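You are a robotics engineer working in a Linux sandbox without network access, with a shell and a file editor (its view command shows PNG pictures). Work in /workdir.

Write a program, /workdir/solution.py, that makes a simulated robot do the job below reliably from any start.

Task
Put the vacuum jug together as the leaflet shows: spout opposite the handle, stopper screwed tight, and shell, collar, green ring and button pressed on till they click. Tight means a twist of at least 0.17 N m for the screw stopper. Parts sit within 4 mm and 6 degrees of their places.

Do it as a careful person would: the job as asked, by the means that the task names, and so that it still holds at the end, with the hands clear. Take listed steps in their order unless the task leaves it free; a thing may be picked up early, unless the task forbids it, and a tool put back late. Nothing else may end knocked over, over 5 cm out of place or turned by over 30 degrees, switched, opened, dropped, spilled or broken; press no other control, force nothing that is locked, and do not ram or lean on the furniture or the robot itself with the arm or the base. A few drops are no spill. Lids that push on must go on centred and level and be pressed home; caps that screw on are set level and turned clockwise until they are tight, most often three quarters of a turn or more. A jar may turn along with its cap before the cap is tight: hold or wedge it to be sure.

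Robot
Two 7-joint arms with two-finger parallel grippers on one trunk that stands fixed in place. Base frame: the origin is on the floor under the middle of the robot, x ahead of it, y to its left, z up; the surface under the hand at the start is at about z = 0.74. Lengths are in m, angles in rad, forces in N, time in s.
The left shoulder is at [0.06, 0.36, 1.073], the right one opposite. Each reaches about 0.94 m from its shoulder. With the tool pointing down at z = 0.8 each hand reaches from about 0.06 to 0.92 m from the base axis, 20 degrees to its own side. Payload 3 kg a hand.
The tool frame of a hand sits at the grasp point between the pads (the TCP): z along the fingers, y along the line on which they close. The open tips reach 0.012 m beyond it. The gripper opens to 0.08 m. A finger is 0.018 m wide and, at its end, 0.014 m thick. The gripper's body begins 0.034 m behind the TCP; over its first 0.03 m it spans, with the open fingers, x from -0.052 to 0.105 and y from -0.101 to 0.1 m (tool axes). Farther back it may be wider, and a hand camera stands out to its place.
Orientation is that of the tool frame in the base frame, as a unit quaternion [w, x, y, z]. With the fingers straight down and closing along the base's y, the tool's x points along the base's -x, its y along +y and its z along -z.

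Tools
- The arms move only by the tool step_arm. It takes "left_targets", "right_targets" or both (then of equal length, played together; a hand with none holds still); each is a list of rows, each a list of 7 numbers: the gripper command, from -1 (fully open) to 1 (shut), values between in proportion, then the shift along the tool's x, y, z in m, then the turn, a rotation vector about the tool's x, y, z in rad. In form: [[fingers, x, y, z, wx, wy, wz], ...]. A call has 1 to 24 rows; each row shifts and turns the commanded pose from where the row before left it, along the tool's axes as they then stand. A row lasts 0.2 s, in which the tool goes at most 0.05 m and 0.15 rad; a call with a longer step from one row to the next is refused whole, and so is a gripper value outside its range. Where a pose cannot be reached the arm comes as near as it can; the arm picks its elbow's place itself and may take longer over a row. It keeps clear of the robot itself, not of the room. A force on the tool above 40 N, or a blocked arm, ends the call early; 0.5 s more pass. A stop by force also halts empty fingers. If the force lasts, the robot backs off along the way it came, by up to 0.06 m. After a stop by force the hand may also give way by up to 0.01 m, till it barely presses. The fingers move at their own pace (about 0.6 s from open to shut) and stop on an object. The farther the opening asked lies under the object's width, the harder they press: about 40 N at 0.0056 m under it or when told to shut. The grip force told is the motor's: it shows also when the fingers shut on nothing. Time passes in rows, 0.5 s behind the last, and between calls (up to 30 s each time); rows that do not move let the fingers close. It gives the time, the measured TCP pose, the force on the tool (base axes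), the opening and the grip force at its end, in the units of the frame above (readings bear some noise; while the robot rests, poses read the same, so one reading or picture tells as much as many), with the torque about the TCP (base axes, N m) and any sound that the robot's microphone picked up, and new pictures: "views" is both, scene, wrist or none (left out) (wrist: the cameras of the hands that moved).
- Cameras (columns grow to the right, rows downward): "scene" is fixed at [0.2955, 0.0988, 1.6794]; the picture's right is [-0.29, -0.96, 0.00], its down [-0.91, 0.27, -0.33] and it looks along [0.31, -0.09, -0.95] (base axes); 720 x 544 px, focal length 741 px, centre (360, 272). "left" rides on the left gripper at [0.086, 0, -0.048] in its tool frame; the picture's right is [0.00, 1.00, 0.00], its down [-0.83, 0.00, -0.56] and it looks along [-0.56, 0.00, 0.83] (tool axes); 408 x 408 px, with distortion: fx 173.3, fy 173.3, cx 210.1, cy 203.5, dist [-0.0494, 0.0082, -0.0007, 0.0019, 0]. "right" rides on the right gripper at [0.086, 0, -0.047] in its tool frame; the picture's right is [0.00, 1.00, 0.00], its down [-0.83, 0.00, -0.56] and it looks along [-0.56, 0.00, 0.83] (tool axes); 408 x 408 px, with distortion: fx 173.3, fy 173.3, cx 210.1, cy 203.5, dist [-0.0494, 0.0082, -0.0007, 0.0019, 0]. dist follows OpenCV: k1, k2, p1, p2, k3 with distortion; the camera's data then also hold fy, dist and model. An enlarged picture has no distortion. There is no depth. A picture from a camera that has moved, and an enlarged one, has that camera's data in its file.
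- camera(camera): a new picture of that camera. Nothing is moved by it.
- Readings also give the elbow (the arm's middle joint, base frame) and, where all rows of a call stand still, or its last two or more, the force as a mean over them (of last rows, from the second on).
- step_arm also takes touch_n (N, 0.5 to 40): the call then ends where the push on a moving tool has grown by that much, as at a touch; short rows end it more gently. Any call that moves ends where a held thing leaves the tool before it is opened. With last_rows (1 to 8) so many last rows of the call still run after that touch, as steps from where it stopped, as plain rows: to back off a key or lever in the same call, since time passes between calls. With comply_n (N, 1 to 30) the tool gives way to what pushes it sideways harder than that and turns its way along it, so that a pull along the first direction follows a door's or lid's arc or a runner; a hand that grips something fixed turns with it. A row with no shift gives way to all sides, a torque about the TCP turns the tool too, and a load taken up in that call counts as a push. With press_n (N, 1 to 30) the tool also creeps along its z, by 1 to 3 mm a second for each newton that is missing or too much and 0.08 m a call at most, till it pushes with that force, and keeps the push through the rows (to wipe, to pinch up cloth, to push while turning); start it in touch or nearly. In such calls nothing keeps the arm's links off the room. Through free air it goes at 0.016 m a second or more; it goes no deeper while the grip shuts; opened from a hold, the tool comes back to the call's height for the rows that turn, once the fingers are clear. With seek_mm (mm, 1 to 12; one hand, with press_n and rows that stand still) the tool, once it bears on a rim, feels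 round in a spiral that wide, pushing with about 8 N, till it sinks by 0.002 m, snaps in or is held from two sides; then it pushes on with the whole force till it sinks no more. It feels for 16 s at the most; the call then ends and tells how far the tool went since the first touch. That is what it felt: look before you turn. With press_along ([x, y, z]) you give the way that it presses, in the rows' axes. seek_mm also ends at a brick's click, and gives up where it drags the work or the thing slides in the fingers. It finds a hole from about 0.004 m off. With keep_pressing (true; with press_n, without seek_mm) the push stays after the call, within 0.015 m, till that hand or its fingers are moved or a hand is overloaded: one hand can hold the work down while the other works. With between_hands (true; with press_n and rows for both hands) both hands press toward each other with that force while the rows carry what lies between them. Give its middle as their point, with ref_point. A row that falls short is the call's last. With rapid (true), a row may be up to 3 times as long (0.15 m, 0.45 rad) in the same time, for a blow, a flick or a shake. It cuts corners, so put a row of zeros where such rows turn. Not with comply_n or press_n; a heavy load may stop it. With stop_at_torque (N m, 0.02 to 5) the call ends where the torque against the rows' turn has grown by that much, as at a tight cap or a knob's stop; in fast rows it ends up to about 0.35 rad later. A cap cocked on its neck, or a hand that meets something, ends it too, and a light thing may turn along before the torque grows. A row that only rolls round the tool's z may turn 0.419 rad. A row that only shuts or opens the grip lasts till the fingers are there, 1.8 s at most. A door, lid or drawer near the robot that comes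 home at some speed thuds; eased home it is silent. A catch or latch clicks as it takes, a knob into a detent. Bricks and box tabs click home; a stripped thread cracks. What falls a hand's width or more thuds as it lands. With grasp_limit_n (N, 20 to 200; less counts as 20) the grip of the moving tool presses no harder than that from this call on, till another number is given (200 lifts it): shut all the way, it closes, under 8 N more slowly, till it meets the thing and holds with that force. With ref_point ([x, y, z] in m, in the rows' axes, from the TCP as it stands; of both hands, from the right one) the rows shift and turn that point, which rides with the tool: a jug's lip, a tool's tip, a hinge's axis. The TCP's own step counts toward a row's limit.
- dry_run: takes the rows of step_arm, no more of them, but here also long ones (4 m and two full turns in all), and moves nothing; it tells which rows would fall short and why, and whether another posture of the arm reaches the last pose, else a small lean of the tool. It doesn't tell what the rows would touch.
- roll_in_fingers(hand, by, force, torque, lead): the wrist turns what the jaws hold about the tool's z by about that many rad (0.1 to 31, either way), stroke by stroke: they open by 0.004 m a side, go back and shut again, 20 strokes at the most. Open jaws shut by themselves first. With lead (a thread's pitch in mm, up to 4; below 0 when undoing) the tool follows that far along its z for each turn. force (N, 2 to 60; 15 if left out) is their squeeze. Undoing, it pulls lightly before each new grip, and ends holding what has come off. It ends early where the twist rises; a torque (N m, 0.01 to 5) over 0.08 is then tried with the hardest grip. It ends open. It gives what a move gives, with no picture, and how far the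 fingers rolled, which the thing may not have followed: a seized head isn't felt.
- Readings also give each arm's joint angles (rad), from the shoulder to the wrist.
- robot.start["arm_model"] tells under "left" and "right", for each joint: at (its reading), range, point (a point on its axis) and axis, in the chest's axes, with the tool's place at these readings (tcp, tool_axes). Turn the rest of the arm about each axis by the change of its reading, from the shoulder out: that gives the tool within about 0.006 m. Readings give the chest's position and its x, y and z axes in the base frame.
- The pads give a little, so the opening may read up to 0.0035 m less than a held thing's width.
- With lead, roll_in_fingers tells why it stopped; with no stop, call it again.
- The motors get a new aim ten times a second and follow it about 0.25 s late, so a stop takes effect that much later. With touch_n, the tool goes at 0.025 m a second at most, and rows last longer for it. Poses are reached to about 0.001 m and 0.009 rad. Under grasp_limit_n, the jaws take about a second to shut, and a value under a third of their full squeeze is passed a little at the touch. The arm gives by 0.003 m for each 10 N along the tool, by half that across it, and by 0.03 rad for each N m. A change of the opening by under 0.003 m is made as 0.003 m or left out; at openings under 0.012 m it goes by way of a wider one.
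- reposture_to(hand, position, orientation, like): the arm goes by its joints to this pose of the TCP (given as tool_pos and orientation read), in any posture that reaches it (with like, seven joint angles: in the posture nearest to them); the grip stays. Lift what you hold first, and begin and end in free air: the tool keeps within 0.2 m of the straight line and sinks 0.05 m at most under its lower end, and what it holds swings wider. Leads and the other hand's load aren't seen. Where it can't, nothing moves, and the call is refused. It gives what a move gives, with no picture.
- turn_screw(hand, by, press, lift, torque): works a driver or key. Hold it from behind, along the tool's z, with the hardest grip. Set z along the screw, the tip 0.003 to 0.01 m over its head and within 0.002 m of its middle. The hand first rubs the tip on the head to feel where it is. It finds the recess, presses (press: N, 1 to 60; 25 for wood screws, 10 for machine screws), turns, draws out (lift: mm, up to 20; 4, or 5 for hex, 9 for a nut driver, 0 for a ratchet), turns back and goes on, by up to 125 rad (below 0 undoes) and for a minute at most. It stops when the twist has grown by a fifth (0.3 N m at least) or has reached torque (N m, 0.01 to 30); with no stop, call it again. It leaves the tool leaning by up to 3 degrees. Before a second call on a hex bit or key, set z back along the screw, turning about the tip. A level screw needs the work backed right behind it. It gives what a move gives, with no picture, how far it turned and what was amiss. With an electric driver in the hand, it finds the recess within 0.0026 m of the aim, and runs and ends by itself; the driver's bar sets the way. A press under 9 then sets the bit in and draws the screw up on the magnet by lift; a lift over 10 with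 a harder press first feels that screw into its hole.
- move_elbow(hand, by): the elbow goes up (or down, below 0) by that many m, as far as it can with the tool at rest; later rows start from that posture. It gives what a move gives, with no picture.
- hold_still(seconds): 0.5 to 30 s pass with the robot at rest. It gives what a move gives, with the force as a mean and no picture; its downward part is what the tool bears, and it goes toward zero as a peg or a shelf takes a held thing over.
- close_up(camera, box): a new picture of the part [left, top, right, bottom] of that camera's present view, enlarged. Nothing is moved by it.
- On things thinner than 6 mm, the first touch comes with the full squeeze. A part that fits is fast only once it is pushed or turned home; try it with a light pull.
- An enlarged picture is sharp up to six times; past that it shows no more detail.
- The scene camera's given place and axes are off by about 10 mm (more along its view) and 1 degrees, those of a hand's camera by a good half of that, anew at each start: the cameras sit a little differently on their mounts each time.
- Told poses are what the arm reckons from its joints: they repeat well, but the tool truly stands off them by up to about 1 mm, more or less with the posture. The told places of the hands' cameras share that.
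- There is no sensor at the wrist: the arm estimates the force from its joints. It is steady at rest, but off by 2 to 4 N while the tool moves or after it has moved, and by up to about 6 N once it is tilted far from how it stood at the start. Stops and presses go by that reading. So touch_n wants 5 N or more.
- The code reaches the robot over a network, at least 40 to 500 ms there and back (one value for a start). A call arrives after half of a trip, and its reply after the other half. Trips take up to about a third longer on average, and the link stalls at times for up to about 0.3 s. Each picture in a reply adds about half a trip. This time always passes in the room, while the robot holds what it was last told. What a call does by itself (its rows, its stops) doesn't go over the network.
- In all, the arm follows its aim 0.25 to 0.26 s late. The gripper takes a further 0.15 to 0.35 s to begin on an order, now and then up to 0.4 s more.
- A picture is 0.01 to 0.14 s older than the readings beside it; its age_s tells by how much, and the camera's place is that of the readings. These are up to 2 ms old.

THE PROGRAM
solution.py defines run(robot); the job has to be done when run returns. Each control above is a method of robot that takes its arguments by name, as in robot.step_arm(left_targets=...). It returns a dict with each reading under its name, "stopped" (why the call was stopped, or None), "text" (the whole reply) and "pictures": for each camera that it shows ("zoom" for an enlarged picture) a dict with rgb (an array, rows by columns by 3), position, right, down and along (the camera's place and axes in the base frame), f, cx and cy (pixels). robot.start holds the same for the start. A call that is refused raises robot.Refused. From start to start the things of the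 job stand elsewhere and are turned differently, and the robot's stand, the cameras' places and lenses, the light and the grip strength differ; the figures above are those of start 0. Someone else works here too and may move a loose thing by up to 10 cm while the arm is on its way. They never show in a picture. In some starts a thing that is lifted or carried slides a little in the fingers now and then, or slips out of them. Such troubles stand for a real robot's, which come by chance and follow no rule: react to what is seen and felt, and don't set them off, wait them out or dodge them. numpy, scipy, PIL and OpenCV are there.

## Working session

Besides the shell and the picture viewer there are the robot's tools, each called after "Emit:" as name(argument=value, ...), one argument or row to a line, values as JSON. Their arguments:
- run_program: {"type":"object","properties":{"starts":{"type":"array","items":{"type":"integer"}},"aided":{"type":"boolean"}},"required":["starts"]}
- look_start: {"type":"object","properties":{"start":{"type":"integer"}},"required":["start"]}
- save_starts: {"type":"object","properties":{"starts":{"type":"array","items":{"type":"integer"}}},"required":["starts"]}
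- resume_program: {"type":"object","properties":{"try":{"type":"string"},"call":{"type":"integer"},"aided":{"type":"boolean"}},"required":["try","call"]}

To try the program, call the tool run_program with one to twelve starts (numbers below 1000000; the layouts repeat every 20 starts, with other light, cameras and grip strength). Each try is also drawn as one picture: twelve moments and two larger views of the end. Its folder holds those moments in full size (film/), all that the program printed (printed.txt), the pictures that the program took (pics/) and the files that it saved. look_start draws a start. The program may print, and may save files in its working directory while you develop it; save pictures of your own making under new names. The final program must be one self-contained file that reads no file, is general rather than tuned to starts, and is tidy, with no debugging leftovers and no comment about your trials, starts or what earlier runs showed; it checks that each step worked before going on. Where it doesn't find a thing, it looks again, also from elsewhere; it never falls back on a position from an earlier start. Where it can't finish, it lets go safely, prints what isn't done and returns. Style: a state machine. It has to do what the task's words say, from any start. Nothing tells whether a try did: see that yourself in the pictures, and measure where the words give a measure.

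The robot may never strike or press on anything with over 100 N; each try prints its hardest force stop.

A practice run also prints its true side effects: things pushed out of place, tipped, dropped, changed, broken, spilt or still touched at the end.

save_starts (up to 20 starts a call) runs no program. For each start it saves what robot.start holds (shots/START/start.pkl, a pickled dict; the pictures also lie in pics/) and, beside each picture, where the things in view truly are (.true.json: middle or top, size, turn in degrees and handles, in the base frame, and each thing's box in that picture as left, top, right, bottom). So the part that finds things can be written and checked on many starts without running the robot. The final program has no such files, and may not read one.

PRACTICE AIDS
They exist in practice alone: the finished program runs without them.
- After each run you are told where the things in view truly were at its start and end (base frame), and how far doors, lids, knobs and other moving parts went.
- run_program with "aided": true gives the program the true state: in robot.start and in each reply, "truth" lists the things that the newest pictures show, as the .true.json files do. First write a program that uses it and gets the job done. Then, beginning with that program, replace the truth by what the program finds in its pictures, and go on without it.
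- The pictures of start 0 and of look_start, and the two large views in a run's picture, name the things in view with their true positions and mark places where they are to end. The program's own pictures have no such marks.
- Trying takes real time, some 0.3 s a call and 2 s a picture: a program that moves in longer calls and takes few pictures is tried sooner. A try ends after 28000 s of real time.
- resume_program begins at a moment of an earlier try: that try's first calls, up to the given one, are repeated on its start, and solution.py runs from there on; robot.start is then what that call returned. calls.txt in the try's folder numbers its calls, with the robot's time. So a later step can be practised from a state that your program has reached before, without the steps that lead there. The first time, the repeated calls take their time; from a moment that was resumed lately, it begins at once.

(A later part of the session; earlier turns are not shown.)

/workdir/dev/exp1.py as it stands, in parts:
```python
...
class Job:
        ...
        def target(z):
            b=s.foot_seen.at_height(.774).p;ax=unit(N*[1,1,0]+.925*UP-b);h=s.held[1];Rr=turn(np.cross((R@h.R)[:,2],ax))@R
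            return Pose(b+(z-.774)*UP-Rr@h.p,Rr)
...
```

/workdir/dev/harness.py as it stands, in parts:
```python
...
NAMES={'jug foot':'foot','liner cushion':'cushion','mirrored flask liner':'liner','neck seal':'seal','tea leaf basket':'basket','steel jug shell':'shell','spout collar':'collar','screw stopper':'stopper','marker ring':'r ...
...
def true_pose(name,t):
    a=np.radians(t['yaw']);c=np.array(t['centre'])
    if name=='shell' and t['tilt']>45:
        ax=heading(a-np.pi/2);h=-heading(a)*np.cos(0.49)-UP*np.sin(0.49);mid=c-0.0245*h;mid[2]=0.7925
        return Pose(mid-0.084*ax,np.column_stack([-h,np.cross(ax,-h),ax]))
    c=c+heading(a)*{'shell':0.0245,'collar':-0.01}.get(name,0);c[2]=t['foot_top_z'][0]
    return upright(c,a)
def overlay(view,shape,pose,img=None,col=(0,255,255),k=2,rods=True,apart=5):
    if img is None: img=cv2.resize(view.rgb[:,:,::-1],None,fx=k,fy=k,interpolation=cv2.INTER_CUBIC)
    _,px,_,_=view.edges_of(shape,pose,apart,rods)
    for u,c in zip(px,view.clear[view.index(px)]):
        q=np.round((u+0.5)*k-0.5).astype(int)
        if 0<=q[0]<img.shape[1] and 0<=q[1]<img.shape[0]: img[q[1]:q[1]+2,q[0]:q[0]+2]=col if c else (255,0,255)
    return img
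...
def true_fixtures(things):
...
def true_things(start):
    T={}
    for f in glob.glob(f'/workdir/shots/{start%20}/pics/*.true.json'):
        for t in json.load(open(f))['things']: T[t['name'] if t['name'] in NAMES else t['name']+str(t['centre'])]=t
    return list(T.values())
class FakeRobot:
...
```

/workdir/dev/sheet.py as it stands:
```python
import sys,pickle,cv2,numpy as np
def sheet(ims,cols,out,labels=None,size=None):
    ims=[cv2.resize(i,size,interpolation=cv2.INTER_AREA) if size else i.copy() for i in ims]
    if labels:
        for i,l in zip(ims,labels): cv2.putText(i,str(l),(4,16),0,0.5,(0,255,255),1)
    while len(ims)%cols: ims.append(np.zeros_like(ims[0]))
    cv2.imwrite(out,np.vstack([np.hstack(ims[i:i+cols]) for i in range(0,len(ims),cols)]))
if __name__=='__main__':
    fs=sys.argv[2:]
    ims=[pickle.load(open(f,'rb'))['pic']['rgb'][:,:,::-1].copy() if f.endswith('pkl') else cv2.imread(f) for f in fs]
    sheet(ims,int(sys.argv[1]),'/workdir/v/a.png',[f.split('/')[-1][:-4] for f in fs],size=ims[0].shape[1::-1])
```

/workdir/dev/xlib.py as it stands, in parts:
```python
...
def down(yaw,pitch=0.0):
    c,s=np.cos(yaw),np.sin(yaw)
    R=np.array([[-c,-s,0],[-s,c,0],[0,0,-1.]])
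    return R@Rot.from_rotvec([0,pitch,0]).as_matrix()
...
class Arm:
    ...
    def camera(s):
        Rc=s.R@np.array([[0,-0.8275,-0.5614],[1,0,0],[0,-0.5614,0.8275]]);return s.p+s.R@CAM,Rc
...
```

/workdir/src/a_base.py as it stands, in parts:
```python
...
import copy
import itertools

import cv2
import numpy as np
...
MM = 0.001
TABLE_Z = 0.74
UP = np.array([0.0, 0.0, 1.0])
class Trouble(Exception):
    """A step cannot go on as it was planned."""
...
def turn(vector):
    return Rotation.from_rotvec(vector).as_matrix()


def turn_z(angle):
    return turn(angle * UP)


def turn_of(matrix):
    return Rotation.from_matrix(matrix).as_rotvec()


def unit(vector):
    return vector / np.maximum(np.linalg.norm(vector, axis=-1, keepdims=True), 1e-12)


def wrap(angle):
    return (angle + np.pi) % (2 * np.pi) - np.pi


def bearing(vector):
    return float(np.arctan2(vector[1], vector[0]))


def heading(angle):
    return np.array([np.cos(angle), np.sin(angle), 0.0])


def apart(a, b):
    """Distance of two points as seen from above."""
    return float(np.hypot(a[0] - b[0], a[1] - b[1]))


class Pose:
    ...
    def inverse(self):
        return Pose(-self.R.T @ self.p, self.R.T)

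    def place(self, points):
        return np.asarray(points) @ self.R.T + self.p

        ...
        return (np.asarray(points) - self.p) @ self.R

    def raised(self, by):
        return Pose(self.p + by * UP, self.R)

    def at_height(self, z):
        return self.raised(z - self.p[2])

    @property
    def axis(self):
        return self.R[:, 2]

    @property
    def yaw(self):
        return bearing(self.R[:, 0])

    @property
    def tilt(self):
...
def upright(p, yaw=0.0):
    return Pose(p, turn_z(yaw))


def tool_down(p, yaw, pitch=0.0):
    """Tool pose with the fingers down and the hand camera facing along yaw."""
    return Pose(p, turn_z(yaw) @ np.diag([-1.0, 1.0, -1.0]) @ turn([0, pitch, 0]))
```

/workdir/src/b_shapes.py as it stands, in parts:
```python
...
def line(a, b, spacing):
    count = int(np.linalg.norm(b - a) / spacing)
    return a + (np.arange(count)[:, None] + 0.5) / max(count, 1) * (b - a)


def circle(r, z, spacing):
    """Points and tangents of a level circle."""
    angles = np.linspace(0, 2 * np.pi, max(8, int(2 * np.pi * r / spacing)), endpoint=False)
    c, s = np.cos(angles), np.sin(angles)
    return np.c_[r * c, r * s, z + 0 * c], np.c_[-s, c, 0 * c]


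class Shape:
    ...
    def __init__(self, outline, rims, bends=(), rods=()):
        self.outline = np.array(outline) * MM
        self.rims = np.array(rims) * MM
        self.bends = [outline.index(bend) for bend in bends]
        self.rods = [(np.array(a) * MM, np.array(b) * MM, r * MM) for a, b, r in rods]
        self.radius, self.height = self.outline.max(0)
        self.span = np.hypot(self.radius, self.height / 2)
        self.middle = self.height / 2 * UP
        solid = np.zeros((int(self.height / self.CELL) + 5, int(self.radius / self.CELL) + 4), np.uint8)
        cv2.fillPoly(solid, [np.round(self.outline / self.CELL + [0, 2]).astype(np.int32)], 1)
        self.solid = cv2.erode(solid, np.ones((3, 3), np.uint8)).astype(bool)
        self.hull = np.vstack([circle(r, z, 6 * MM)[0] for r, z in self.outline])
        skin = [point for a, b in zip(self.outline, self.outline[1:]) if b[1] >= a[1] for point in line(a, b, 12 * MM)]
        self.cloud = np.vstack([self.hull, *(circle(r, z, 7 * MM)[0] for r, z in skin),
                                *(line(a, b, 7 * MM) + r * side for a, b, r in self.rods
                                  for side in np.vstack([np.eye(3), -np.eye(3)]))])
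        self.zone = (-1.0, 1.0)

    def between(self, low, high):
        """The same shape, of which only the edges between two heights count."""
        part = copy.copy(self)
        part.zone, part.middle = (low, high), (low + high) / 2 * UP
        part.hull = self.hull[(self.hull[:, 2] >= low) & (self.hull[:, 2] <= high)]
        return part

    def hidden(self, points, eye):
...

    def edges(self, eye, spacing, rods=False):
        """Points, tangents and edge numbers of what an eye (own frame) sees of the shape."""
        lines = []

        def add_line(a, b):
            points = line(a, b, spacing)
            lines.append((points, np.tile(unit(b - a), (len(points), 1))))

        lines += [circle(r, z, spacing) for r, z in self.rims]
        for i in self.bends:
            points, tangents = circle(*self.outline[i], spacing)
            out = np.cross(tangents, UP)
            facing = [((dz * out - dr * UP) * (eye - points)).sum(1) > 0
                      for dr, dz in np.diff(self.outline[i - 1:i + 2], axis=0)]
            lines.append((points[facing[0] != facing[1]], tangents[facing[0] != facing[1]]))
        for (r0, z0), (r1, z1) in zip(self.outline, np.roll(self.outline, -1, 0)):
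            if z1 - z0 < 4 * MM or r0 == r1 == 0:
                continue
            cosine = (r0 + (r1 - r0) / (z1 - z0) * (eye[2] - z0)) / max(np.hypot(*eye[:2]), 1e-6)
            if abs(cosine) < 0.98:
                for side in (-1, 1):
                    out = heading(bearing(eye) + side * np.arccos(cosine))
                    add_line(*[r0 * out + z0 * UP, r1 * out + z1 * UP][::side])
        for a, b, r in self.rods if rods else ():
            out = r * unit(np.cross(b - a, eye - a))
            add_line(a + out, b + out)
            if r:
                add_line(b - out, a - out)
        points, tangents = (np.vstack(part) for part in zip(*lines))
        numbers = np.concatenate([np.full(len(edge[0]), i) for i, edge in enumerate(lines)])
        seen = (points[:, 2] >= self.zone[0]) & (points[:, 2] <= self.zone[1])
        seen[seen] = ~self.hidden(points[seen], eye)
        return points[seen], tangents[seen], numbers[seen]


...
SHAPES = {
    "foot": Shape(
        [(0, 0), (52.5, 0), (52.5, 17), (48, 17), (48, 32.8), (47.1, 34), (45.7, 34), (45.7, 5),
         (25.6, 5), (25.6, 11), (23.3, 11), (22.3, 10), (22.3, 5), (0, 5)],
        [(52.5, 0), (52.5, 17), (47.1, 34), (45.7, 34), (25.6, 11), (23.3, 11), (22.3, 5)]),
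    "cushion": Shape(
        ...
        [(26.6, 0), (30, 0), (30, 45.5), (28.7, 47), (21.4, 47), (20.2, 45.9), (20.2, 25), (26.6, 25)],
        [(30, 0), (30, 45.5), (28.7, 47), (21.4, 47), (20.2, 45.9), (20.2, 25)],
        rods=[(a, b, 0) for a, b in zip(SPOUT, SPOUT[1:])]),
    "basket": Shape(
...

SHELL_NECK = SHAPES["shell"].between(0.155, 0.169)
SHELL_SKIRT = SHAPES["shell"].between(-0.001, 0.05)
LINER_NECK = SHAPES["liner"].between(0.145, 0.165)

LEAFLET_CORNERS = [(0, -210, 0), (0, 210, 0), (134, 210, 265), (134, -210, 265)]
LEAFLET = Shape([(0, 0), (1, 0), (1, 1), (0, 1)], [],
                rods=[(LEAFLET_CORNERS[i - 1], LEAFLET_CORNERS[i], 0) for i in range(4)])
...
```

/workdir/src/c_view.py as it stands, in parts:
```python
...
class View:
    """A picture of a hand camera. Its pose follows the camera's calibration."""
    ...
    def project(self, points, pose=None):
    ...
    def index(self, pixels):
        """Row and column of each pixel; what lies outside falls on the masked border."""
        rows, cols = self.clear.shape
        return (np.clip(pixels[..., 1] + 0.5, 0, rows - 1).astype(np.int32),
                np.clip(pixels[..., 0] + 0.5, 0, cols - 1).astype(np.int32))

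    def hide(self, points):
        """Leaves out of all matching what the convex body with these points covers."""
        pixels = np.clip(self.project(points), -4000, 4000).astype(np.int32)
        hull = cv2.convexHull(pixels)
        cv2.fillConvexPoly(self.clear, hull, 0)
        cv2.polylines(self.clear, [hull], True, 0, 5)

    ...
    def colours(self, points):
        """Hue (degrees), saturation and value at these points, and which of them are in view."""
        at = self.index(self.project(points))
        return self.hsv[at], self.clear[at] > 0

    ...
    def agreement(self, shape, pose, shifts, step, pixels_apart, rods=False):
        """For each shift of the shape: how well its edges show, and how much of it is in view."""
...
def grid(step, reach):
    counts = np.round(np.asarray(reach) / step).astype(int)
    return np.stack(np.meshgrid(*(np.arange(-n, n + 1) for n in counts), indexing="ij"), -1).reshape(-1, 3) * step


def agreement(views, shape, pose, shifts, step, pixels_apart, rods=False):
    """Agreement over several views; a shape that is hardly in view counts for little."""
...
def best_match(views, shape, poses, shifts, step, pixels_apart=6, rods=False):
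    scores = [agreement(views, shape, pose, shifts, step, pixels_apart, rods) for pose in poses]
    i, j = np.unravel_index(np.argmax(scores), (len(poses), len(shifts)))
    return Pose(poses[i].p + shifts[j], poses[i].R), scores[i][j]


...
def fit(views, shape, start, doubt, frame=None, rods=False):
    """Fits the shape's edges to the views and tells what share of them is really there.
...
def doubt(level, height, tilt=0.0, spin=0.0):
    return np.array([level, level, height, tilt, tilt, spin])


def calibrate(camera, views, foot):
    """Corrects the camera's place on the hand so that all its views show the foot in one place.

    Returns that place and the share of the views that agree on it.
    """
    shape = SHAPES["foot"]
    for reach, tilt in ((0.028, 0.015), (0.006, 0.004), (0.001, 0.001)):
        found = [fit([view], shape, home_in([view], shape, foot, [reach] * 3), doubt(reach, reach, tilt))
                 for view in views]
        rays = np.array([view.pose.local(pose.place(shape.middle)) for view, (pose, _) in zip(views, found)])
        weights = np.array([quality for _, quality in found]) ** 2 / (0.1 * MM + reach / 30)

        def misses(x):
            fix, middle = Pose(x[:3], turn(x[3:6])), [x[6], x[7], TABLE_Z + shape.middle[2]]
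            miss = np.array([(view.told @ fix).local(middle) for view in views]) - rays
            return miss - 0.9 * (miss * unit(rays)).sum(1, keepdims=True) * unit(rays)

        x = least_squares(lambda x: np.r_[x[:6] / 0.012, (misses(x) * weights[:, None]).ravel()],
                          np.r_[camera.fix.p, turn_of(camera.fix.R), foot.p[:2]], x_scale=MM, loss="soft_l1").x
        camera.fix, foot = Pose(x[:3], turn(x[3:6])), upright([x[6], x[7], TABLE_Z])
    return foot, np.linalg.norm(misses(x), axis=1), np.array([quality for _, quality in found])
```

```bash
cd /workdir; cp -r src src_old; python3 - <<'E'
import re
def sub(path, pairs):
    s=open(path).read()
    for a,b in pairs:
        assert a in s,(path,a)
        s=s.replace(a,b)
    open(path,'w').write(s)
sub('src/a_base.py',[("import itertools\n","import itertools\nfrom collections import namedtuple\n"),
("def apart(a, b):",'''def angles(count):
    return np.arange(count) * 2 * np.pi / count


def turn_between(a, b):
    """The least turn that takes direction a to direction b."""
    normal = np.cross(a, b)
    return turn(unit(normal) * np.arctan2(np.linalg.norm(normal), a @ b))


def apart(a, b):'''),
("    @property\n    def axis(self):",'''    def turned(self, by):
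        return Pose(self.p, self.R @ turn_z(by))

    @property
    def axis(self):''')])
sub('src/b_shapes.py',[
('''        self.zone = (-1.0, 1.0)

    def between(self, low, high):
        """The same shape, of which only the edges between two heights count."""
        part = copy.copy(self)
        part.zone, part.middle = (low, high), (low + high) / 2 * UP
        part.hull = self.hull[(self.hull[:, 2] >= low) & (self.hull[:, 2] <= high)]
        return part
''','''        self.zone, self.body = (-1.0, 1.0), True

    def round_part(self, low=-MM, high=None):
        """The same shape, of which only the round body between two heights counts."""
        part, high = copy.copy(self), high or self.height + MM
        part.zone, part.middle, part.rods = (low, high), (low + high) / 2 * UP, []
        part.hull = self.hull[(self.hull[:, 2] >= low) & (self.hull[:, 2] <= high)]
        return part

    def rods_alone(self):
        part = copy.copy(self)
        part.body = False
        return part

    @property
    def extent(self):
        return self.cloud if self.rods else self.hull
'''),
('''    def edges(self, eye, spacing, rods=False):
        """Points, tangents and edge numbers of what an eye (own frame) sees of the shape."""
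        lines = []

        def add_line(a, b):
            points = line(a, b, spacing)
            lines.append((points, np.tile(unit(b - a), (len(points), 1))))

        lines += [circle(r, z, spacing) for r, z in self.rims]
''','''    def body_edges(self, eye, spacing):
        lines = [circle(r, z, spacing) for r, z in self.rims]
'''),
('''                    add_line(*[r0 * out + z0 * UP, r1 * out + z1 * UP][::side])
        for a, b, r in self.rods if rods else ():
            out = r * unit(np.cross(b - a, eye - a))
            add_line(a + out, b + out)
            if r:
                add_line(b - out, a - out)
''','''                    lines.append(straight(*[r0 * out + z0 * UP, r1 * out + z1 * UP][::side], spacing))
        return lines

    def edges(self, eye, spacing):
        """Points, tangents and edge numbers of what an eye (own frame) sees of the shape."""
        lines = self.body_edges(eye, spacing) if self.body else []
        for a, b, r in self.rods:
            out = r * unit(np.cross(b - a, eye - a))
            lines.append(straight(a + out, b + out, spacing))
            if r:
                lines.append(straight(b - out, a - out, spacing))
'''),
('def circle(r, z, spacing):','''def straight(a, b, spacing):
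    """Points and tangents of a straight edge."""
    points = line(a, b, spacing)
    return points, np.tile(unit(b - a), (len(points), 1))


def circle(r, z, spacing):'''),
('''    angles = np.linspace(0, 2 * np.pi, max(8, int(2 * np.pi * r / spacing)), endpoint=False)
    c, s = np.cos(angles), np.sin(angles)
''','''    around = angles(max(8, int(2 * np.pi * r / spacing)))
    c, s = np.cos(around), np.sin(around)
'''),
("[(30, 0), (30, 45.5), (28.7, 47), (21.4, 47), (20.2, 45.9), (20.2, 25)],\n        rods=[","[(30, 0), (28.7, 47), (21.4, 47), (20.2, 45.9), (20.2, 25)],\n        [(30, 45.5)], ["),
('''

SHELL_NECK = SHAPES["shell"].between(0.155, 0.169)
SHELL_SKIRT = SHAPES["shell"].between(-0.001, 0.05)
LINER_NECK = SHAPES["liner"].between(0.145, 0.165)
''','''
# What is measured of a part from close by: while it is loose, and once it is in the jug.
CLOSE = {name: shape.round_part({"liner": 0.145, "shell": 0.155}.get(name, -MM)) for name, shape in SHAPES.items()}
FITTED = {**CLOSE, **{name: SHAPES[name].round_part(low) for name, low in
                      [("cushion", 0.008), ("seal", 0.005), ("basket", 0.052), ("stopper", 0.03), ("ring", 0.005)]}}
SKIRT = SHAPES["shell"].round_part(high=0.05)
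''')])
s=open('src/c_view.py').read()
s=s.replace(', rods=False','').replace(', rods)',')')
s=s.replace('''def calibrate(camera, views, foot):''','''def turned_to_fit(views, shape, pose, reach):
    """An upright shell or collar, turned by up to reach to where its handle or spout shows."""
    rods, step = shape.rods_alone(), max(reach / 30, 0.015)
    poses = [pose.turned(by) for by in np.arange(-reach, reach, step)]
    pose, _ = best_match(views, rods, poses, np.zeros((1, 3)), 0.03 * step, 3)
    return fit(views, rods, pose, doubt(0, 0, 0, step), pose)


def calibrate(camera, views, foot):''')
s=s.replace("    Returns that place and the share of the views that agree on it.","    Returns that place and the number of views that agree on it.")
s=s.replace('''    return foot, np.linalg.norm(misses(x), axis=1), np.array([quality for _, quality in found])''','''    return foot, sum(quality > 0.45 and np.linalg.norm(miss) < MM for (_, quality), miss in zip(found, misses(x)))''')
open('src/c_view.py','w').write(s)
E
grep -n "rods" src/c_view.py
cat > src/d_arm.py <<'E'

# ---------------------------------------------------------------- the arms

class Camera:
    """A hand camera: where it is told to sit on the tool, and the correction to that."""

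    def __init__(self, picture, tool):
        self.fix = Pose()
        self.mount = Pose()
        self.calibrated = False
        self.lens = View(picture, self, 0.0)
        self.mount = tool.inverse() @ self.lens.told

    def frame(self, tool, points):
        """The square of the picture that shows these points, as far as it can."""
        pixels = self.lens.project(points, tool @ self.mount @ self.fix)
        size = min(self.lens.clear.shape)
        low, high = np.clip(pixels.min(0), 0, size), np.clip(pixels.max(0), 0, size)
        side = int(np.clip((high - low).max(), size / 6, size))
        left, top = np.clip((low + high - side) / 2, 0, size - side).astype(int).tolist()
        return [left, top, left + side, top + side]


class Arm:
    """An arm with its gripper and camera.

    part is the name of what it holds, and hold that part's pose in the tool's frame.
    """
    WIDEST = 0.08
    UPPER_ARM, FOREARM, WRIST_OFFSET, HAND = 0.3266, 0.3928, 0.088, 0.207
    ROLL_RANGE = (-3.648, 2.077)
    GIVE = 0.3 * MM
    MOST_ROWS = 24

    def __init__(self, robot, side):
        self.robot, self.side = robot, side
        self.sign = 1 if side == "left" else -1
        self.shoulder = np.array([0.06, 0.36 * self.sign, 1.073])
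        self.fingers = -1.0
        self.part, self.hold = None, Pose()
        self.bias = np.zeros(3)
        self.clicked = False
        self.read(robot.start)
        self.camera = Camera(robot.start["pictures"][side], self.pose)

    def read(self, reply):
        w, x, y, z = reply[f"{self.side}_orientation"]
        self.pose = Pose(reply[f"{self.side}_tool_pos"] + self.bias, Rotation.from_quat([x, y, z, w]).as_matrix())
        self.push = reply[f"{self.side}_force"][2]
        self.twist = reply[f"{self.side}_moment"][2]
        self.opening = reply[f"{self.side}_grip_width"]
        self.gripping = self.opening > 3 * MM and reply[f"{self.side}_grip_force"] > 1
        self.roll = reply[f"{self.side}_joint angles"][6]
        self.stopped = reply["stopped"]
        self.clicked |= "snap" in str(reply.get("heard"))
        self.time = reply["t"]

    @property
    def part_pose(self):
        return self.pose @ self.hold

    @property
    def load(self):
        return self.hold.place(SHAPES[self.part].cloud) if self.part else None

    @property
    def spread(self):
        """The opening that the fingers have or are on their way to."""
        return max(self.opening, (1 - self.fingers) * self.WIDEST / 2)

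    def posture(self, tool):
        """Where elbow and wrist are for a tool pose, and the angle of the last joint."""
        root, elbow = tool.p - self.HAND * tool.axis, self.shoulder + self.UPPER_ARM * UP
        for _ in range(3):
            back = unit(elbow - root - (elbow - root) @ tool.axis * tool.axis)
            wrist = root + self.WRIST_OFFSET * back
            span = np.linalg.norm(wrist - self.shoulder)
            out = (wrist - self.shoulder) / span
            cosine = np.clip((self.UPPER_ARM ** 2 + span ** 2 - self.FOREARM ** 2) / (2 * span * self.UPPER_ARM), -1, 1)
            elbow = self.shoulder + self.UPPER_ARM * (cosine * out + np.sqrt(1 - cosine ** 2) * unit(UP - out[2] * out))
        middle = np.mean(self.ROLL_RANGE)
        return elbow, wrist, middle + wrap(self.sign * bearing(back @ tool.R) - middle)

    def reaches(self, tool, strictly=True):
        _, wrist, roll = self.posture(tool)
        spare_roll, near, far = (0.15, 0.24, 0.7) if strictly else (0.0, 0.2, 0.712)
        return (near < np.linalg.norm(wrist - self.shoulder) < far
                and self.ROLL_RANGE[0] + spare_roll < roll < self.ROLL_RANGE[1] - spare_roll)

    def roll_left(self, way):
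        """How far the last joint can still turn the tool clockwise (1) or anticlockwise (-1)."""
        _, _, roll = self.posture(self.pose)
        return (roll - self.ROLL_RANGE[0] if way * self.sign > 0 else self.ROLL_RANGE[1] - roll) - 0.25

    def sweep(self, start, goal):
        """Poses from start to goal, turning the way round that the last joint allows."""
        swing = bearing(goal.p - self.shoulder) - bearing(start.p - self.shoulder)
        likely = self.sign * (self.posture(goal)[2] - self.posture(start)[2]) + swing
        spin = likely + wrap(bearing(goal.R[:, 1]) - bearing(start.R[:, 1]) - likely)
        lean = turn_of((turn_z(spin) @ start.R).T @ goal.R)
        count = int(max(np.linalg.norm(goal.p - start.p) / 0.04, np.hypot(spin, np.linalg.norm(lean)) / 0.13)) + 1
        return [Pose(start.p + share * (goal.p - start.p), turn_z(share * spin) @ start.R @ turn(share * lean))
                for share in np.arange(1, count + 1) / count]

    def row(self, shift=(0, 0, 0), spin=(0, 0, 0)):
        return [self.fingers, *map(float, shift), *map(float, spin)]

    def rows(self, way, step):
        rows, last = [], self.pose
        for pose in way:
            shift, spin = pose.p - last.p, turn_of(last.R.T @ pose.R)
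            count = int(max(np.linalg.norm(shift) / step, np.linalg.norm(spin) / 0.14)) + 1
            rows += [self.row(shift @ last.R @ turn(spin * i / count) / count, spin / count) for i in range(count)]
            last = pose
        return rows

    def play(self, rows, **options):
        self.read(self.robot.step_arm(**{f"{self.side}_targets": rows}, **options))
        if self.part and not self.gripping:
            part, self.part = self.part, None
            raise Trouble(f"the {part} has left the fingers")

    def move(self, *way, step=0.045):
        """Goes through these poses in free air."""
        rows = self.rows(way, step) + [self.row()]
        for first in range(0, len(rows), self.MOST_ROWS):
            batch, expected = rows[first:first + self.MOST_ROWS], self.pose
            for row in batch:
                expected = expected @ Pose(row[1:4], turn(row[4:]))
            self.play(batch)
            if self.stopped or np.linalg.norm(self.pose.p - expected.p) > 0.015:
                raise Trouble(f"the {self.side} arm did not get where it was sent")

    def descend(self, depth, step):
        """Feels its way straight down. Tells how far short of the depth a touch has stopped it."""
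        goal = self.pose.p[2] - depth
        while self.pose.p[2] > goal + MM:
            before = self.pose.p[2]
            self.play(self.rows([self.pose.at_height(goal)], step)[:self.MOST_ROWS], touch_n=6)
            if before - self.pose.p[2] < 1.5 * MM:
                break
            step = min(step, 1.5 * MM) if self.stopped else step
        return self.pose.p[2] - goal

    def set_fingers(self, opening):
        self.fingers = float(np.clip(1 - 2 * opening / self.WIDEST, -1, 1))

    def grip(self, opening, **options):
        self.set_fingers(opening)
        self.play([self.row()], **options)

    def view(self, picture):
        """A picture of this arm's camera. It also tells the tool's pose more finely than the readings."""
        view = View(picture, self.camera, self.opening)
        if self.camera.calibrated:
            self.bias = self.bias + view.tool.p - self.pose.p
            self.pose = view.tool
        return view

    def look_around(self):
        return self.view(self.robot.camera(camera=self.side)["pictures"][self.side])

    def look_at(self, shape, pose, margin):
        """An enlarged picture of a shape and the margin round it."""
        points = pose.place(shape.extent)[:, None] + margin * np.vstack([np.eye(3), -np.eye(3)])
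        box = self.camera.frame(self.pose, points.reshape(-1, 3))
        return self.view(self.robot.close_up(camera=self.side, box=box)["pictures"]["zoom"])

    def hide_part(self, view):
        if self.part:
            view.hide(self.part_pose.place(SHAPES[self.part].hull))
        return view
E
cat > src/e_room.py <<'E'

# ---------------------------------------------------------------- keeping clear

HAND_BOXES = [([-0.053, -0.102, -0.16], [0.053, 0.102, -0.034]), ([0.0, -0.035, -0.12], [0.106, 0.035, -0.033])]
WRIST_RADIUS = 0.065
PLATE_OFFSET = 0.08
CAMERA_OFFSET = 0.086
AMPLE = 0.03


def distance_to_segment(points, a, b):
    share = np.clip((points - a) @ (b - a) / ((b - a) @ (b - a)), 0, 1)
    return np.linalg.norm(points - a - share[:, None] * (b - a), axis=1).min()


def clearance(arm, tool, opening, obstacles, load=None):
    """The least gap between the arm at this pose and the obstacles (points) or the table.

    load: the points of a held part, in the tool's frame.
    """
    boxes = HAND_BOXES + [([-0.01, -opening / 2 - 0.017, -0.012], [0.01, opening / 2 + 0.017, 0.012]),
                          ([-0.011, -opening / 2 - 0.028, -0.034], [0.011, opening / 2 + 0.028, -0.012])]
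    if load is not None:
        boxes.append((load.min(0), load.max(0)))
    low, high = np.array(boxes).transpose(1, 0, 2)
    middles, halves = (low + high) / 2, (high - low) / 2
    gap = (tool.place(middles[:2])[:, 2] - halves[:2] @ np.abs(tool.R[2])).min() - TABLE_Z
    local = tool.local(obstacles)
    local = local[np.all((local > low.min(0) - AMPLE) & (local < high.max(0) + AMPLE), axis=1)]
    if len(local):
        gap = min(gap, np.linalg.norm(np.maximum(np.abs(local[:, None] - middles) - halves, 0), axis=2).min())
    elbow, wrist, _ = arm.posture(tool)
    root = tool.p - arm.HAND * tool.axis
    plate = wrist + arm.sign * PLATE_OFFSET * unit(np.cross(wrist - arm.shoulder, UP))
    tall = obstacles[obstacles[:, 2] > min(root[2], wrist[2]) - WRIST_RADIUS - AMPLE]
    if len(tall):
        links = [(root, wrist), (wrist, elbow), (plate, (plate + elbow) / 2)]
        gap = min(gap, *(distance_to_segment(tall, a, b) - WRIST_RADIUS for a, b in links))
    return min(float(gap), AMPLE)


def descent_clearance(arm, tool, opening, obstacles, load=None):
    """The least gap on the way down to this pose; below zero if it is out of reach."""
    if not (arm.reaches(tool) and arm.reaches(tool.raised(0.1))):
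        return -1.0
    gap = AMPLE
    for lift in (0.0, 0.03, 0.07, 0.12, 0.18):
        if gap > 0:
            gap = min(gap, clearance(arm, tool.raised(lift), opening, obstacles, load))
    return gap


def roomiest(arm, tools, opening, obstacles, load, enough):
    """The handiest of these tool poses that has enough room, else the one with the most; and its gap.

    Poses come first from which the camera can be brought over the same spot.
    """
    def awkwardness(tool):
        overhead = Pose(tool.p - CAMERA_OFFSET * tool.R[:, 0] + 0.05 * UP, tool.R)
        return abs(arm.posture(tool)[2] + 0.3) + 10 * (not arm.reaches(overhead))

    best, best_gap = None, 0.0
    for tool in sorted(tools, key=awkwardness):
        gap = descent_clearance(arm, tool, opening, obstacles, load)
        if gap > best_gap:
            best, best_gap = tool, gap
        if gap >= enough:
            break
    return best, best_gap


def vantage(arm, point, yaw, obstacles, back, height):
    """A free tool pose that has the camera so far behind a point and at least so high over it, or None."""
    R = tool_down(point, yaw).R
    for lift in np.arange(height, max(height + 0.1, 0.42), 0.02):
        tool = Pose(point - back * heading(yaw) + lift * UP - R @ arm.camera.mount.p, R)
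        if descent_clearance(arm, tool, arm.spread, obstacles, arm.load) > 0.015:
            return tool
    return None


def route(arm, goal, obstacles):
    """The lowest way to the goal (up, across and down) that keeps well clear of everything."""
    best, best_gap, load = None, 0.0, arm.load
    for height in np.arange(min(arm.pose.p[2], goal.p[2]), 1.3, 0.03):
        first, last = (pose.raised(max(height - pose.p[2], 0)) for pose in (arm.pose, goal))
        across = arm.sweep(first, last)
        if not all(arm.reaches(pose, strictly=False) for pose in across):
            continue
        gap = min(clearance(arm, pose, arm.spread, obstacles, load) for pose in [first, *across])
        if load is not None:
            gap = min(gap, *(pose.place(load)[:, 2].min() - TABLE_Z for pose in [first, *across]))
        if gap > best_gap + 0.002:
            best, best_gap = [first, *across, goal], gap
        if best_gap >= 0.018:
            break
    if best is None:
        raise Trouble(f"there is no free way for the {arm.side} arm")
    return best
E
cat > src/f_find.py <<'E'

# ---------------------------------------------------------------- finding things

WORKPLACE = np.array([[0.2, -0.54], [0.86, 0.42]])
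HUES = {"cushion": (21, 9), "seal": (211, 16), "ring": (128, 32), "button": (3, 9)}
SEARCH_ORDER = ["seal", "ring", "button", "cushion", "shell", "liner", "collar", "stopper", "basket"]
SHELL_AXIS_Z = TABLE_Z + SHAPES["shell"].radius
HANDLE_DROOP = 0.49


def lying_shell(middle, yaw, hand):
    """The shell on its side, its neck toward yaw and its handle on the table to the left (1) or right (-1)."""
    axis = heading(yaw)
    handle = hand * np.cos(HANDLE_DROOP) * np.cross(UP, axis) - np.sin(HANDLE_DROOP) * UP
    base = np.r_[middle[:2], SHELL_AXIS_Z] - SHAPES["shell"].middle[2] * axis
    return Pose(base, np.column_stack([-handle, np.cross(handle, axis), axis]))


def cells(area, size):
    """The middles of the squares that cover an area of the table, in rows and columns."""
    x, y = np.meshgrid(*(np.arange(low + size / 2, high + size / 2 - 1e-6, size) for low, high in area.T), indexing="ij")
    return np.stack([x, y, np.full_like(x, TABLE_Z)], -1)


def best_views(views, point, count):
    """The nearest views that show this point."""
    shown = [view for view in views if view.clear[view.index(view.project(point))]]
    return sorted(shown, key=lambda view: np.linalg.norm(view.pose.p - point))[:count]


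def scan(views, shape, poses_at, area, size, step):
    """The shape's best match in each square of the area, the likeliest first."""
    found = []
    for middle in cells(area, size).reshape(-1, 3):
        near = best_views(views, middle, 4)
        if near:
            found.append(best_match(near, shape, poses_at(middle), grid(step, [size / 2, size / 2, 0]), step))
    return [pose for pose, _ in sorted(found, key=lambda match: -match[1])]


def colour_share(views, name, pose):
    """How much of the part's top has the part's colour; for a grey part, how much has no colour."""
    shape = SHAPES[name]
    top = circle(shape.radius - 4 * MM, shape.height - MM, 5 * MM)[0]
    shares = []
    for view in views:
        hsv, seen = view.colours(pose.place(top))
        hue, slack = HUES.get(name, (0, 0))
        right = (np.abs((hsv[:, 0] - hue + 180) % 360 - 180) < slack) & (hsv[:, 1] > 0.2) if slack else hsv[:, 1] < 0.45
        shares += right[seen].tolist()
    return np.mean(shares) if shares else 0.0


def find_leaflet(views):
    area = np.array([[0.5, -0.4], [1.1, 0.4]])
    found = scan(views, LEAFLET, lambda p: [upright(p, yaw) for yaw in np.arange(-0.6, 0.61, 0.06)], area, 0.2, 0.01)
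    poses = [pose.turned(by) for pose in found[:3] for by in (-0.03, 0, 0.03)]
    return best_match(views, LEAFLET, poses, grid(0.005, [0.015, 0.015, 0]), 0.006)[0]


def find_part(views, name, taken, area=WORKPLACE, step=4 * MM, base=0.0):
    """The likeliest pose of a part in the area, or None.

    taken: points that other things take up. base: how high over the table the part stands.
    """
    whole, body = SHAPES[name], SHAPES[name].round_part()
    found = scan(views, body, lambda p: [upright(p + base * UP)], area, 15 * step, step)
    if name == "shell" and not base:
        lying = scan(views, body, lambda p: [lying_shell(p, yaw, 1) for yaw in angles(24)], area, 0.17, 0.012)
        found = found[:6] + lying[:10]
    rated = []
    for pose in found:
        middle, lies = pose.place(body.middle), pose.tilt > 1
        near = best_views(views, middle, 5)
        if len(rated) == 16:
            break
        if not near or np.hypot(*(taken - middle).T[:2]).min() < 0.8 * body.radius or colour_share(near, name, pose) < 0.3:
            continue
        shape = whole if lies else body
        if lies:
            yaws = bearing(pose.axis) + np.arange(-0.15, 0.16, 0.05)
            poses = [lying_shell(middle, yaw, hand) for yaw in yaws for hand in (1, -1)]
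            pose, _ = best_match(near, shape, poses, grid(0.003, [0.012, 0.012, 0]), 0.003)
        pose, quality = fit(near, shape, pose, doubt(step, 0, 0, 0.03 * lies), Pose(middle))
        shown = agreement(near, body, pose, np.zeros((1, 3)), 0.7 * step, 3)[0]
        rated.append(((quality + shown) / 2 * min(1, len(near) / 2), pose))
    score, pose = max(rated, key=lambda match: match[0], default=(0, None))
    if score < 0.3:
        return None
    if whole.rods and pose.tilt < 1:
        pose, _ = turned_to_fit(best_views(views, pose.place(body.middle), 5), whole, pose, np.pi)
    return pose


class TableMap:
    """Where the table is bare, and where things stand on it that are no part of the job."""
    AREA = np.array([[0.1, -0.85], [1.1, 0.6]])
    CELL = 0.005
    SLICE, TALLEST = 0.085, 0.175

    def __init__(self, views, parts, known):
        """The views must hide the known things, whose points are given."""
        self.cells = cells(self.AREA, self.CELL)
        among = np.vstack([line(a.p, b.p, 0.01) for a, b in itertools.combinations(parts, 2)])
        among[:, 2] = TABLE_Z
        plain = [self.like_table(view, among) for view in views]
        beside_known = cKDTree(known[:, :2]).query(self.cells[..., :2], distance_upper_bound=0.015)[0] < 1
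        bare, seen = self.votes(views, plain, 0.0)
        table = max(self.patches((bare > seen / 3) | beside_known, 13), key=np.sum)
        rows, cols = (np.flatnonzero(table.sum(axis) > 40) for axis in (1, 0))
        self.outline = self.cells[rows[[0, -1]], cols[[0, -1]], :2]
        whole = cv2.morphologyEx(table.astype(np.uint8), cv2.MORPH_CLOSE, np.ones((5, 5), np.uint8))
        self.room = np.minimum(cv2.distanceTransform(whole, cv2.DIST_L2, 3) * self.CELL, self.margin(self.cells))
        bare, seen = self.votes(views, plain, self.SLICE)
        self.foreign = np.zeros((0, 3))
        for patch in self.patches((bare == 0) & (seen >= 2) & ~beside_known & (self.margin(self.cells) > 0.12), 4):
            if patch.sum() > 300:
                hull = cv2.convexHull(np.argwhere(patch)[:, ::-1].astype(np.int32))
                grown = cv2.dilate(cv2.fillConvexPoly(patch.astype(np.uint8), hull, 1), np.ones((5, 5), np.uint8))
                points = self.cells[::3, ::3][grown[::3, ::3] > 0]
                self.foreign = np.vstack([self.foreign, *(points + z * UP for z in np.linspace(0.03, self.TALLEST, 6))])

    @staticmethod
    def patches(mask, least_width):
        wide = cv2.morphologyEx(mask.astype(np.uint8), cv2.MORPH_OPEN, np.ones((least_width,) * 2, np.uint8))
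        count, labels = cv2.connectedComponents(wide)
        return [labels == label for label in range(1, count)]

    @staticmethod
    def like_table(view, among):
        at = view.index(view.project(among))
        samples = view.tone[at][view.clear[at] > 0]
        if len(samples) < 50:
            return None
        ratio = np.log(view.tone / np.median(samples, axis=0))
        light = ratio.mean(2)
        tint = np.abs(ratio - light[..., None]).max(2)
        rough = np.linalg.norm(np.concatenate(view.slope, 2), axis=2)
        return (tint < 0.035) & (np.abs(light + 0.05) < 0.3) & (cv2.blur(rough, (3, 3)) < 2.5 * view.faint)

    def votes(self, views, plain, height):
        """For each cell: how many views show the table behind it, and how many show it at all."""
        bare = seen = 0
        for view, mask in zip(views, plain):
            if mask is not None:
                at = view.index(view.project(self.cells + height * UP))
                bare, seen = bare + (mask[at] & view.clear[at]), seen + view.clear[at]
        return bare, seen

    def margin(self, points):
        """How far inside the table's edge the points lie."""
        return np.minimum(points[..., :2] - self.outline[0], self.outline[1] - points[..., :2]).min(-1)
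E
cat > src/g_plan.py <<'E'

# ---------------------------------------------------------------- planning

# The leaflet's steps in their order.
#   onto:    the part of the jug that this one is aimed at
#   seat:    the height of its base in the finished jug
#   rest:    how far above the seat the hand stops before it presses, screws or lets go
#   entry:   how far above the seat it first meets the jug
#   grasp:   the height of the tool's centre over its base while it is held
#   width:   its width there
#   squeeze: the grip's force (N); the soft parts are held by the opening alone
#   pusher:  for a part that clicks, the opening at which the fingertips bear on it from above
Step = namedtuple("Step", "onto seat rest entry grasp width squeeze pusher")
STEPS = {
    "cushion": Step("foot", 0.005, 0.0, 0.006, 0.019, 0.0432, 20, None),
    "liner": Step("foot", 0.021, 0.0, 0.013, 0.157, 0.044, 40, None),
    "shell": Step("liner", 0.016, 0.001, 0.018, 0.1675, 0.052, 200, 0.056),
    "seal": Step("liner", 0.179, 0.0, 0.006, 0.0195, 0.0492, 20, None),
    "collar": Step("seal", 0.170, 0.001, 0.023, 0.036, 0.06, 200, 0.04),
    "basket": Step("collar", 0.143, 0.004, 0.075, 0.084, 0.008, 20, None),
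    "stopper": Step("collar", 0.198, 0.006, 0.028, 0.034, 0.0512, 200, None),
    "ring": Step("stopper", 0.234, 0.001, 0.008, 0.0145, 0.047, 200, 0.03),
    "button": Step("stopper", 0.233, 0.001, 0.009, 0.0245, 0.028, 200, 0.0),
}
SOFT = ("cushion", "seal")
TIGHT, SAFE, ROOMY = 0.002, 0.007, 0.016

# One arm takes a part, holds it so (its pose in the tool's frame) and sets it at the target.
Move = namedtuple("Move", "name arm hold target fits gap")


def approach_opening(name, pose):
    return STEPS[name].width + (0.018 if pose.tilt > 1 else 0.012)


def grasps(name, pose, lean):
    """The tool poses at which a part can be gripped. A lying shell is taken by its neck, from the side."""
    if pose.tilt > 1:
        return [tool_down(pose.place([0, 0, 0.1545 + 0.009 * np.cos(slant) + 0.012 * np.sin(slant)]),
                          bearing(pose.axis) + (side < 0) * np.pi, side * slant)
                for slant in (0.8, 0.55, 1.05) for side in (1, -1)]
    if name == "collar":
        yaws = pose.yaw + np.add.outer([np.pi, 0], [0, -0.4, 0.4]).ravel()
    elif name == "shell":
        yaws = pose.yaw + np.outer([1.57, 2.0, 1.1, 2.5, 3.0], [1, -1]).ravel()
    else:
        yaws = angles(36)
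    point = pose.place(STEPS[name].grasp * UP) + 0.009 * np.sin(abs(lean)) * UP
    return [tool_down(point, yaw, lean) for yaw in yaws]


def any_way_round(point):
    return [upright(point, yaw) for yaw in angles(18)]


class World:
    """What stands where, and which move comes next. A part that is held or lost has no pose."""

    def __init__(self, arms):
        self.arms = arms
        self.parts = {}
        self.fitted = ["foot"]
        self.fixtures = np.zeros((0, 3))
        self.table = None
        self.margin = SAFE

    @property
    def to_do(self):
        return [name for name in STEPS if name not in self.fitted]

    def obstacles(self, *without):
        return np.vstack([self.fixtures, *(pose.place(SHAPES[name].cloud)
                                           for name, pose in self.parts.items() if name not in without)])

    def place_jug(self, point, yaw=None):
        """Notes where the jug's axis is, and perhaps where its spout points."""
        yaw = self.parts.get("shell", Pose()).yaw if yaw is None else yaw
        for name in self.fitted:
            self.parts[name] = upright([point[0], point[1], TABLE_Z + (STEPS[name].seat if name in STEPS else 0)], yaw)

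    def spout_yaw(self):
        """Where the spout is to point. The handle is kept away from what is still to be picked up."""
        if "shell" in self.fitted:
            return self.parts["shell"].yaw
        around = cKDTree(self.obstacles("foot", "cushion", "liner", "shell")[:, :2])
        return max(angles(24), key=lambda yaw: around.query((self.parts["foot"].p - 0.1 * heading(yaw))[:2])[0])

    def seats(self, name):
        point = self.parts["foot"].p + STEPS[name].seat * UP
        return [upright(point, self.spout_yaw())] if SHAPES[name].rods else any_way_round(point)

    def spots(self, name):
        """Free places on the table for a part, the best first."""
        shape, jug = SHAPES[name], self.parts["foot"].p
        origin = self.parts[name].place(shape.middle) if name in self.parts else jug
        spots = self.table.cells[::4, ::4][self.table.room[::4, ::4] > shape.radius + 0.05]
        free = cKDTree(self.obstacles(name)[:, :2]).query(spots[:, :2])[0] - shape.radius
        from_jug, carried = (np.hypot(*(spots - point).T[:2]) for point in (jug, origin))
        merit = np.minimum(free, 0.1) + np.minimum(from_jug - shape.radius, 0.17) - 0.1 * (from_jug + carried)
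        spots = spots[np.argsort(-merit)[:np.sum(free > 0.03)]]
        for _ in range(12):
            if len(spots):
                yield spots[0]
                spots = spots[np.hypot(*(spots - spots[0]).T[:2]) > 0.07]

    def placing(self, arm, name, hold, targets, fits, enough):
        """The move that sets a held part at the best of the targets."""
        obstacles = self.obstacles(name, *self.fitted * fits)
        tools = [target @ hold.inverse() for target in targets]
        tool, gap = roomiest(arm, tools, STEPS[name].width + 0.008, obstacles, hold.place(SHAPES[name].cloud), enough)
        return Move(name, arm, hold, tool and tool @ hold, fits, gap)

    def picks(self, name, lean, enough):
        """The ways (arm, hold, gap) to pick a part up, those of the nearer arm first."""
        pose = self.parts[name]
        obstacles = self.obstacles(name, *self.fitted * (apart(pose.p, self.parts["foot"].p) < 0.02))
        tools = grasps(name, pose, lean)
        for arm in sorted(self.arms, key=lambda arm: apart(arm.shoulder, pose.p)):
            for choice in [[tool] for tool in tools] if SHAPES[name].rods else [tools]:
                tool, gap = roomiest(arm, choice, approach_opening(name, pose), obstacles, None, enough)
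                if gap >= self.margin:
                    yield arm, tool.inverse() @ pose, gap

    def transfer(self, name, picks, targets, fits, enough):
        """The roomiest move from one of the picks to one of the targets, or None."""
        best = None
        for arm, hold, gap in picks:
            if best is None or gap > best.gap:
                move = self.placing(arm, name, hold, targets, fits, min(gap, enough))
                if move.gap >= self.margin and (best is None or move.gap > best.gap):
                    best = move._replace(gap=min(gap, move.gap))
            if best and best.gap >= enough:
                break
        return best

    def lifts(self, name):
        """The ways to pick a part up only to set it down again; the hand leans if it must."""
        return list(self.picks(name, 0.0, ROOMY)) or list(self.picks(name, -0.3, ROOMY))

    def relocations(self, name):
        lifts = self.lifts(name)
        for spot in self.spots(name) if lifts else ():
            move = self.transfer(name, lifts, any_way_round(spot), False, ROOMY)
            if move:
                yield move

    def advance(self, name, enough):
        """The move that fits a part, or that stands it up so that it can be fitted; else None."""
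        if self.parts[name].tilt < 1:
            return self.transfer(name, self.picks(name, 0.0, enough), self.seats(name), True, enough)
        moves = itertools.islice(self.relocations(name), 4)
        return next((move for move in moves if self.after(name, move.target).advance(name, self.margin)), None)

    def after(self, name, pose, fitted=False):
        world = copy.copy(self)
        world.parts, world.fitted = {**self.parts, name: pose}, self.fitted + [name] * fitted
        return world

    def hindrances(self):
        """The steps to come that lack room: 1 if the part can at least be moved now, else 2."""
        world, found = self, {}
        for name in self.to_do:
            if not world.advance(name, self.margin):
                found[name] = 1 if self.lifts(name) else 2
            world = world.after(name, world.seats(name)[0], True)
        return found

    def remedy(self, movable):
        """A move that makes room for the steps to come, or None."""
        hindrances = self.hindrances()
        for hindered in hindrances:
            def distance(name):
                return min(apart(self.parts[name].place(SHAPES[name].middle), self.parts[other].p)
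                           + 0.05 * (other == "foot") for other in (hindered, "foot"))

            for name in sorted(movable, key=lambda name: (name != hindered, distance(name)))[:4]:
                for move in itertools.islice(self.relocations(name), 3):
                    if sum(self.after(name, move.target).hindrances().values()) < sum(hindrances.values()):
                        return move
        return None

    def next_move(self):
        for self.margin in (SAFE, TIGHT):
            move = self.advance(self.to_do[0], ROOMY)
            move = self.remedy(self.to_do[1:] if move else self.to_do) or move
            if move:
                return move
        raise Trouble(f"there is no room to get at the {self.to_do[0]}")
E
cd dev; sed -i 's/col=(0,255,255),k=2,rods=True,apart=5/col=(0,255,255),k=2,apart=5/; s/view.edges_of(shape,pose,apart,rods)/view.edges_of(shape,pose,apart)/' harness.py
cat > t16.py <<'E'
from harness import *
class FT:
    def __init__(s,P):
        s.cells=cells(TableMap.AREA,.005);ys=max(p.place(SHAPES[k].middle)[1] for k,p in P.items())+.04;xs=min(p.place(SHAPES[k].middle)[0] for k,p in P.items())-.06
        s.room=np.minimum(s.cells[...,:2]-[xs,-.8],np.array([1.05,ys])-s.cells[...,:2]).min(-1)
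def world(i):
    r=FakeRobot(i);arms=[Arm(r,'left'),Arm(r,'right')];th=true_things(i)
    W=World(arms);W.parts={NAMES[t['name']]:true_pose(NAMES[t['name']],t) for t in th if t['name'] in NAMES};W.fixtures=true_fixtures(th);W.table=FT(W.parts)
    return W
if __name__=='__main__':
  for i in range(int(sys.argv[1]),20,2):
    W=world(i);out=[];t0=time.time();tm=0
    try:
        while W.to_do and len(out)<20:
            t1=time.time();m=W.next_move();tm=max(tm,time.time()-t1)
            out.append('%s%s%s%d'%(m.name[:4] if m.fits else m.name[:4].upper(),'' if m.fits else str(m.target.p[:2].round(2))+'/'*int(m.hold.axis[2]>-.99),m.arm.side[0].upper(),m.gap*1e3)+'!'*(W.margin<SAFE))
            W=W.after(m.name,m.target,m.fits)
    except Trouble as e: out.append(str(e))
    print(i,' '.join(out),'%.0fs max %.0f'%(time.time()-t0,tm),flush=True)
E
export OMP_NUM_THREADS=1; (python3 t16.py 0 > /tmp/a0 2>&1 &  python3 t16.py 1 > /tmp/a1 2>&1; wait); cat /tmp/a0 /tmp/a1
```

```text
215:    rods, step = shape.rods_alone(), max(reach / 30, 0.015)
217:    pose, _ = best_match(views, rods, poses, np.zeros((1, 3)), 0.03 * step, 3)
218:    return fit(views, rods, pose, doubt(0, 0, 0, step), pose)
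0 BASK[ 0.4  -0.07]R21 BUTT[ 0.5  -0.33]R11 cushR10 lineL30 SHEL[0.46 0.15]/R13 shelL30 sealL10 collR30 baskR30 stopL30 ringR30 buttR30 4s max 1
2 SEAL[ 0.38 -0.09]R13 BUTT[ 0.54 -0.21]L7 cushL8 lineL30 SHEL[0.4  0.21]/L23 shelL30 sealR13 collR16 baskR30 stopL22 ringR30 buttR19 4s max 1
4 COLL[0.32 0.07]/R18 SEAL[ 0.68 -0.19]R10 cushR19 lineL30 SHEL[0.48 0.19]/L30 shelL30 sealR16 collL30 baskR30 stopR28 ringR18 buttR30 3s max 1
6 cushR22 lineL30 SHEL[0.46 0.17]/L23 shelL30 sealL19 collR30 baskR21 stopR30 ringR15 buttR23 1s max 0
8 cushR16 lineL30 SHEL[0.38 0.21]/R30 shelL30 sealR9 collR30 baskR30 stopL18 ringR21 buttR30 1s max 0
10 COLL[ 0.74 -0.15]R24 cushR17 lineL30 RING[0.62 0.09]/L17 SHEL[0.38 0.09]/L9 shelL30 sealL17 collR13 baskL29 stopR30 ringL28 buttR13 12s max 4
12 BASK[ 0.58 -0.17]R30 COLL[ 0.44 -0.15]R28 SEAL[ 0.6  -0.05]R14 there is no room to get at the cushion 20s max 6
14 SHEL[ 0.56 -0.27]/L11 BUTT[0.38 0.17]L21 cushR19 lineL30 shelR30 sealR12 collL25 baskR30 stopR30 ringR30 buttL30 3s max 1
16 cushL30 lineL30 SHEL[0.38 0.21]/R20 shelL30 sealL18 there is no room to get at the collar 11s max 2
18 BASK[ 0.28 -0.11]R30 cushR17 lineL30 SHEL[0.56 0.13]/L23 shelL30 sealR12 collR30 baskR30 stopL27 ringL27 buttL30 2s max 1
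1 COLL[ 0.52 -0.19]R17 RING[ 0.4  -0.39]R16 cushL21 lineL30 SHEL[0.38 0.17]/L30 shelL30 sealR16 collR17 baskR19 stopL30 ringR30 buttR13 4s max 1
3 cushL20 lineL30 there is no room to get at the shell 8s max 2
5 COLL[ 0.6  -0.09]R30 cushL16 lineL30 SHEL[ 0.68 -0.19]/L7 shelR30 sealL13 collR30 baskR30 stopR20 ringR30 buttL18 3s max 1
7 cushL18 lineL29 SHEL[0.72 0.05]/L30 shelL17 sealR30 collR14 baskR25 stopR30 ringR27 buttL30 1s max 0
9 cushR16 lineL29 SHEL[ 0.62 -0.11]/L17 shelR21 sealR25 collR30 baskR7 stopR20 ringL17 buttR30 2s max 0
11 BASK[ 0.4  -0.41]R30 cushL18 lineL30 SHEL[ 0.34 -0.57]/R30 shelR30 sealL21 collR30 baskR30 stopR30 ringR20 buttR16 2s max 1
13 RING[ 0.48 -0.43]R17 cushR17 lineL30 BUTT[0.68 0.07]R17 SHEL[0.44 0.21]/L29 shelL25 sealL20 collL30 baskR30 stopR12 ringR30 buttL30 11s max 4
15 CUSH[ 0.66 -0.09]/R8 SHEL[ 0.42 -0.31]/L9 cushR11 lineL30 shelR30 sealR30 collL24 baskR12 stopL17 ringR30 buttL30 3s max 1
17 RING[ 0.42 -0.33]R11 cushL19 lineL30 SHEL[0.46 0.23]/L20 shelL30 sealL18 collL30 baskL30 stopL30 ringL30 buttL30 3s max 1
19 cushR7 lineL30 SHEL[0.5  0.13]/L30 shelL30 sealR25 collR17 baskR16 stopR30 ringR11 buttR22 1s max 0
```

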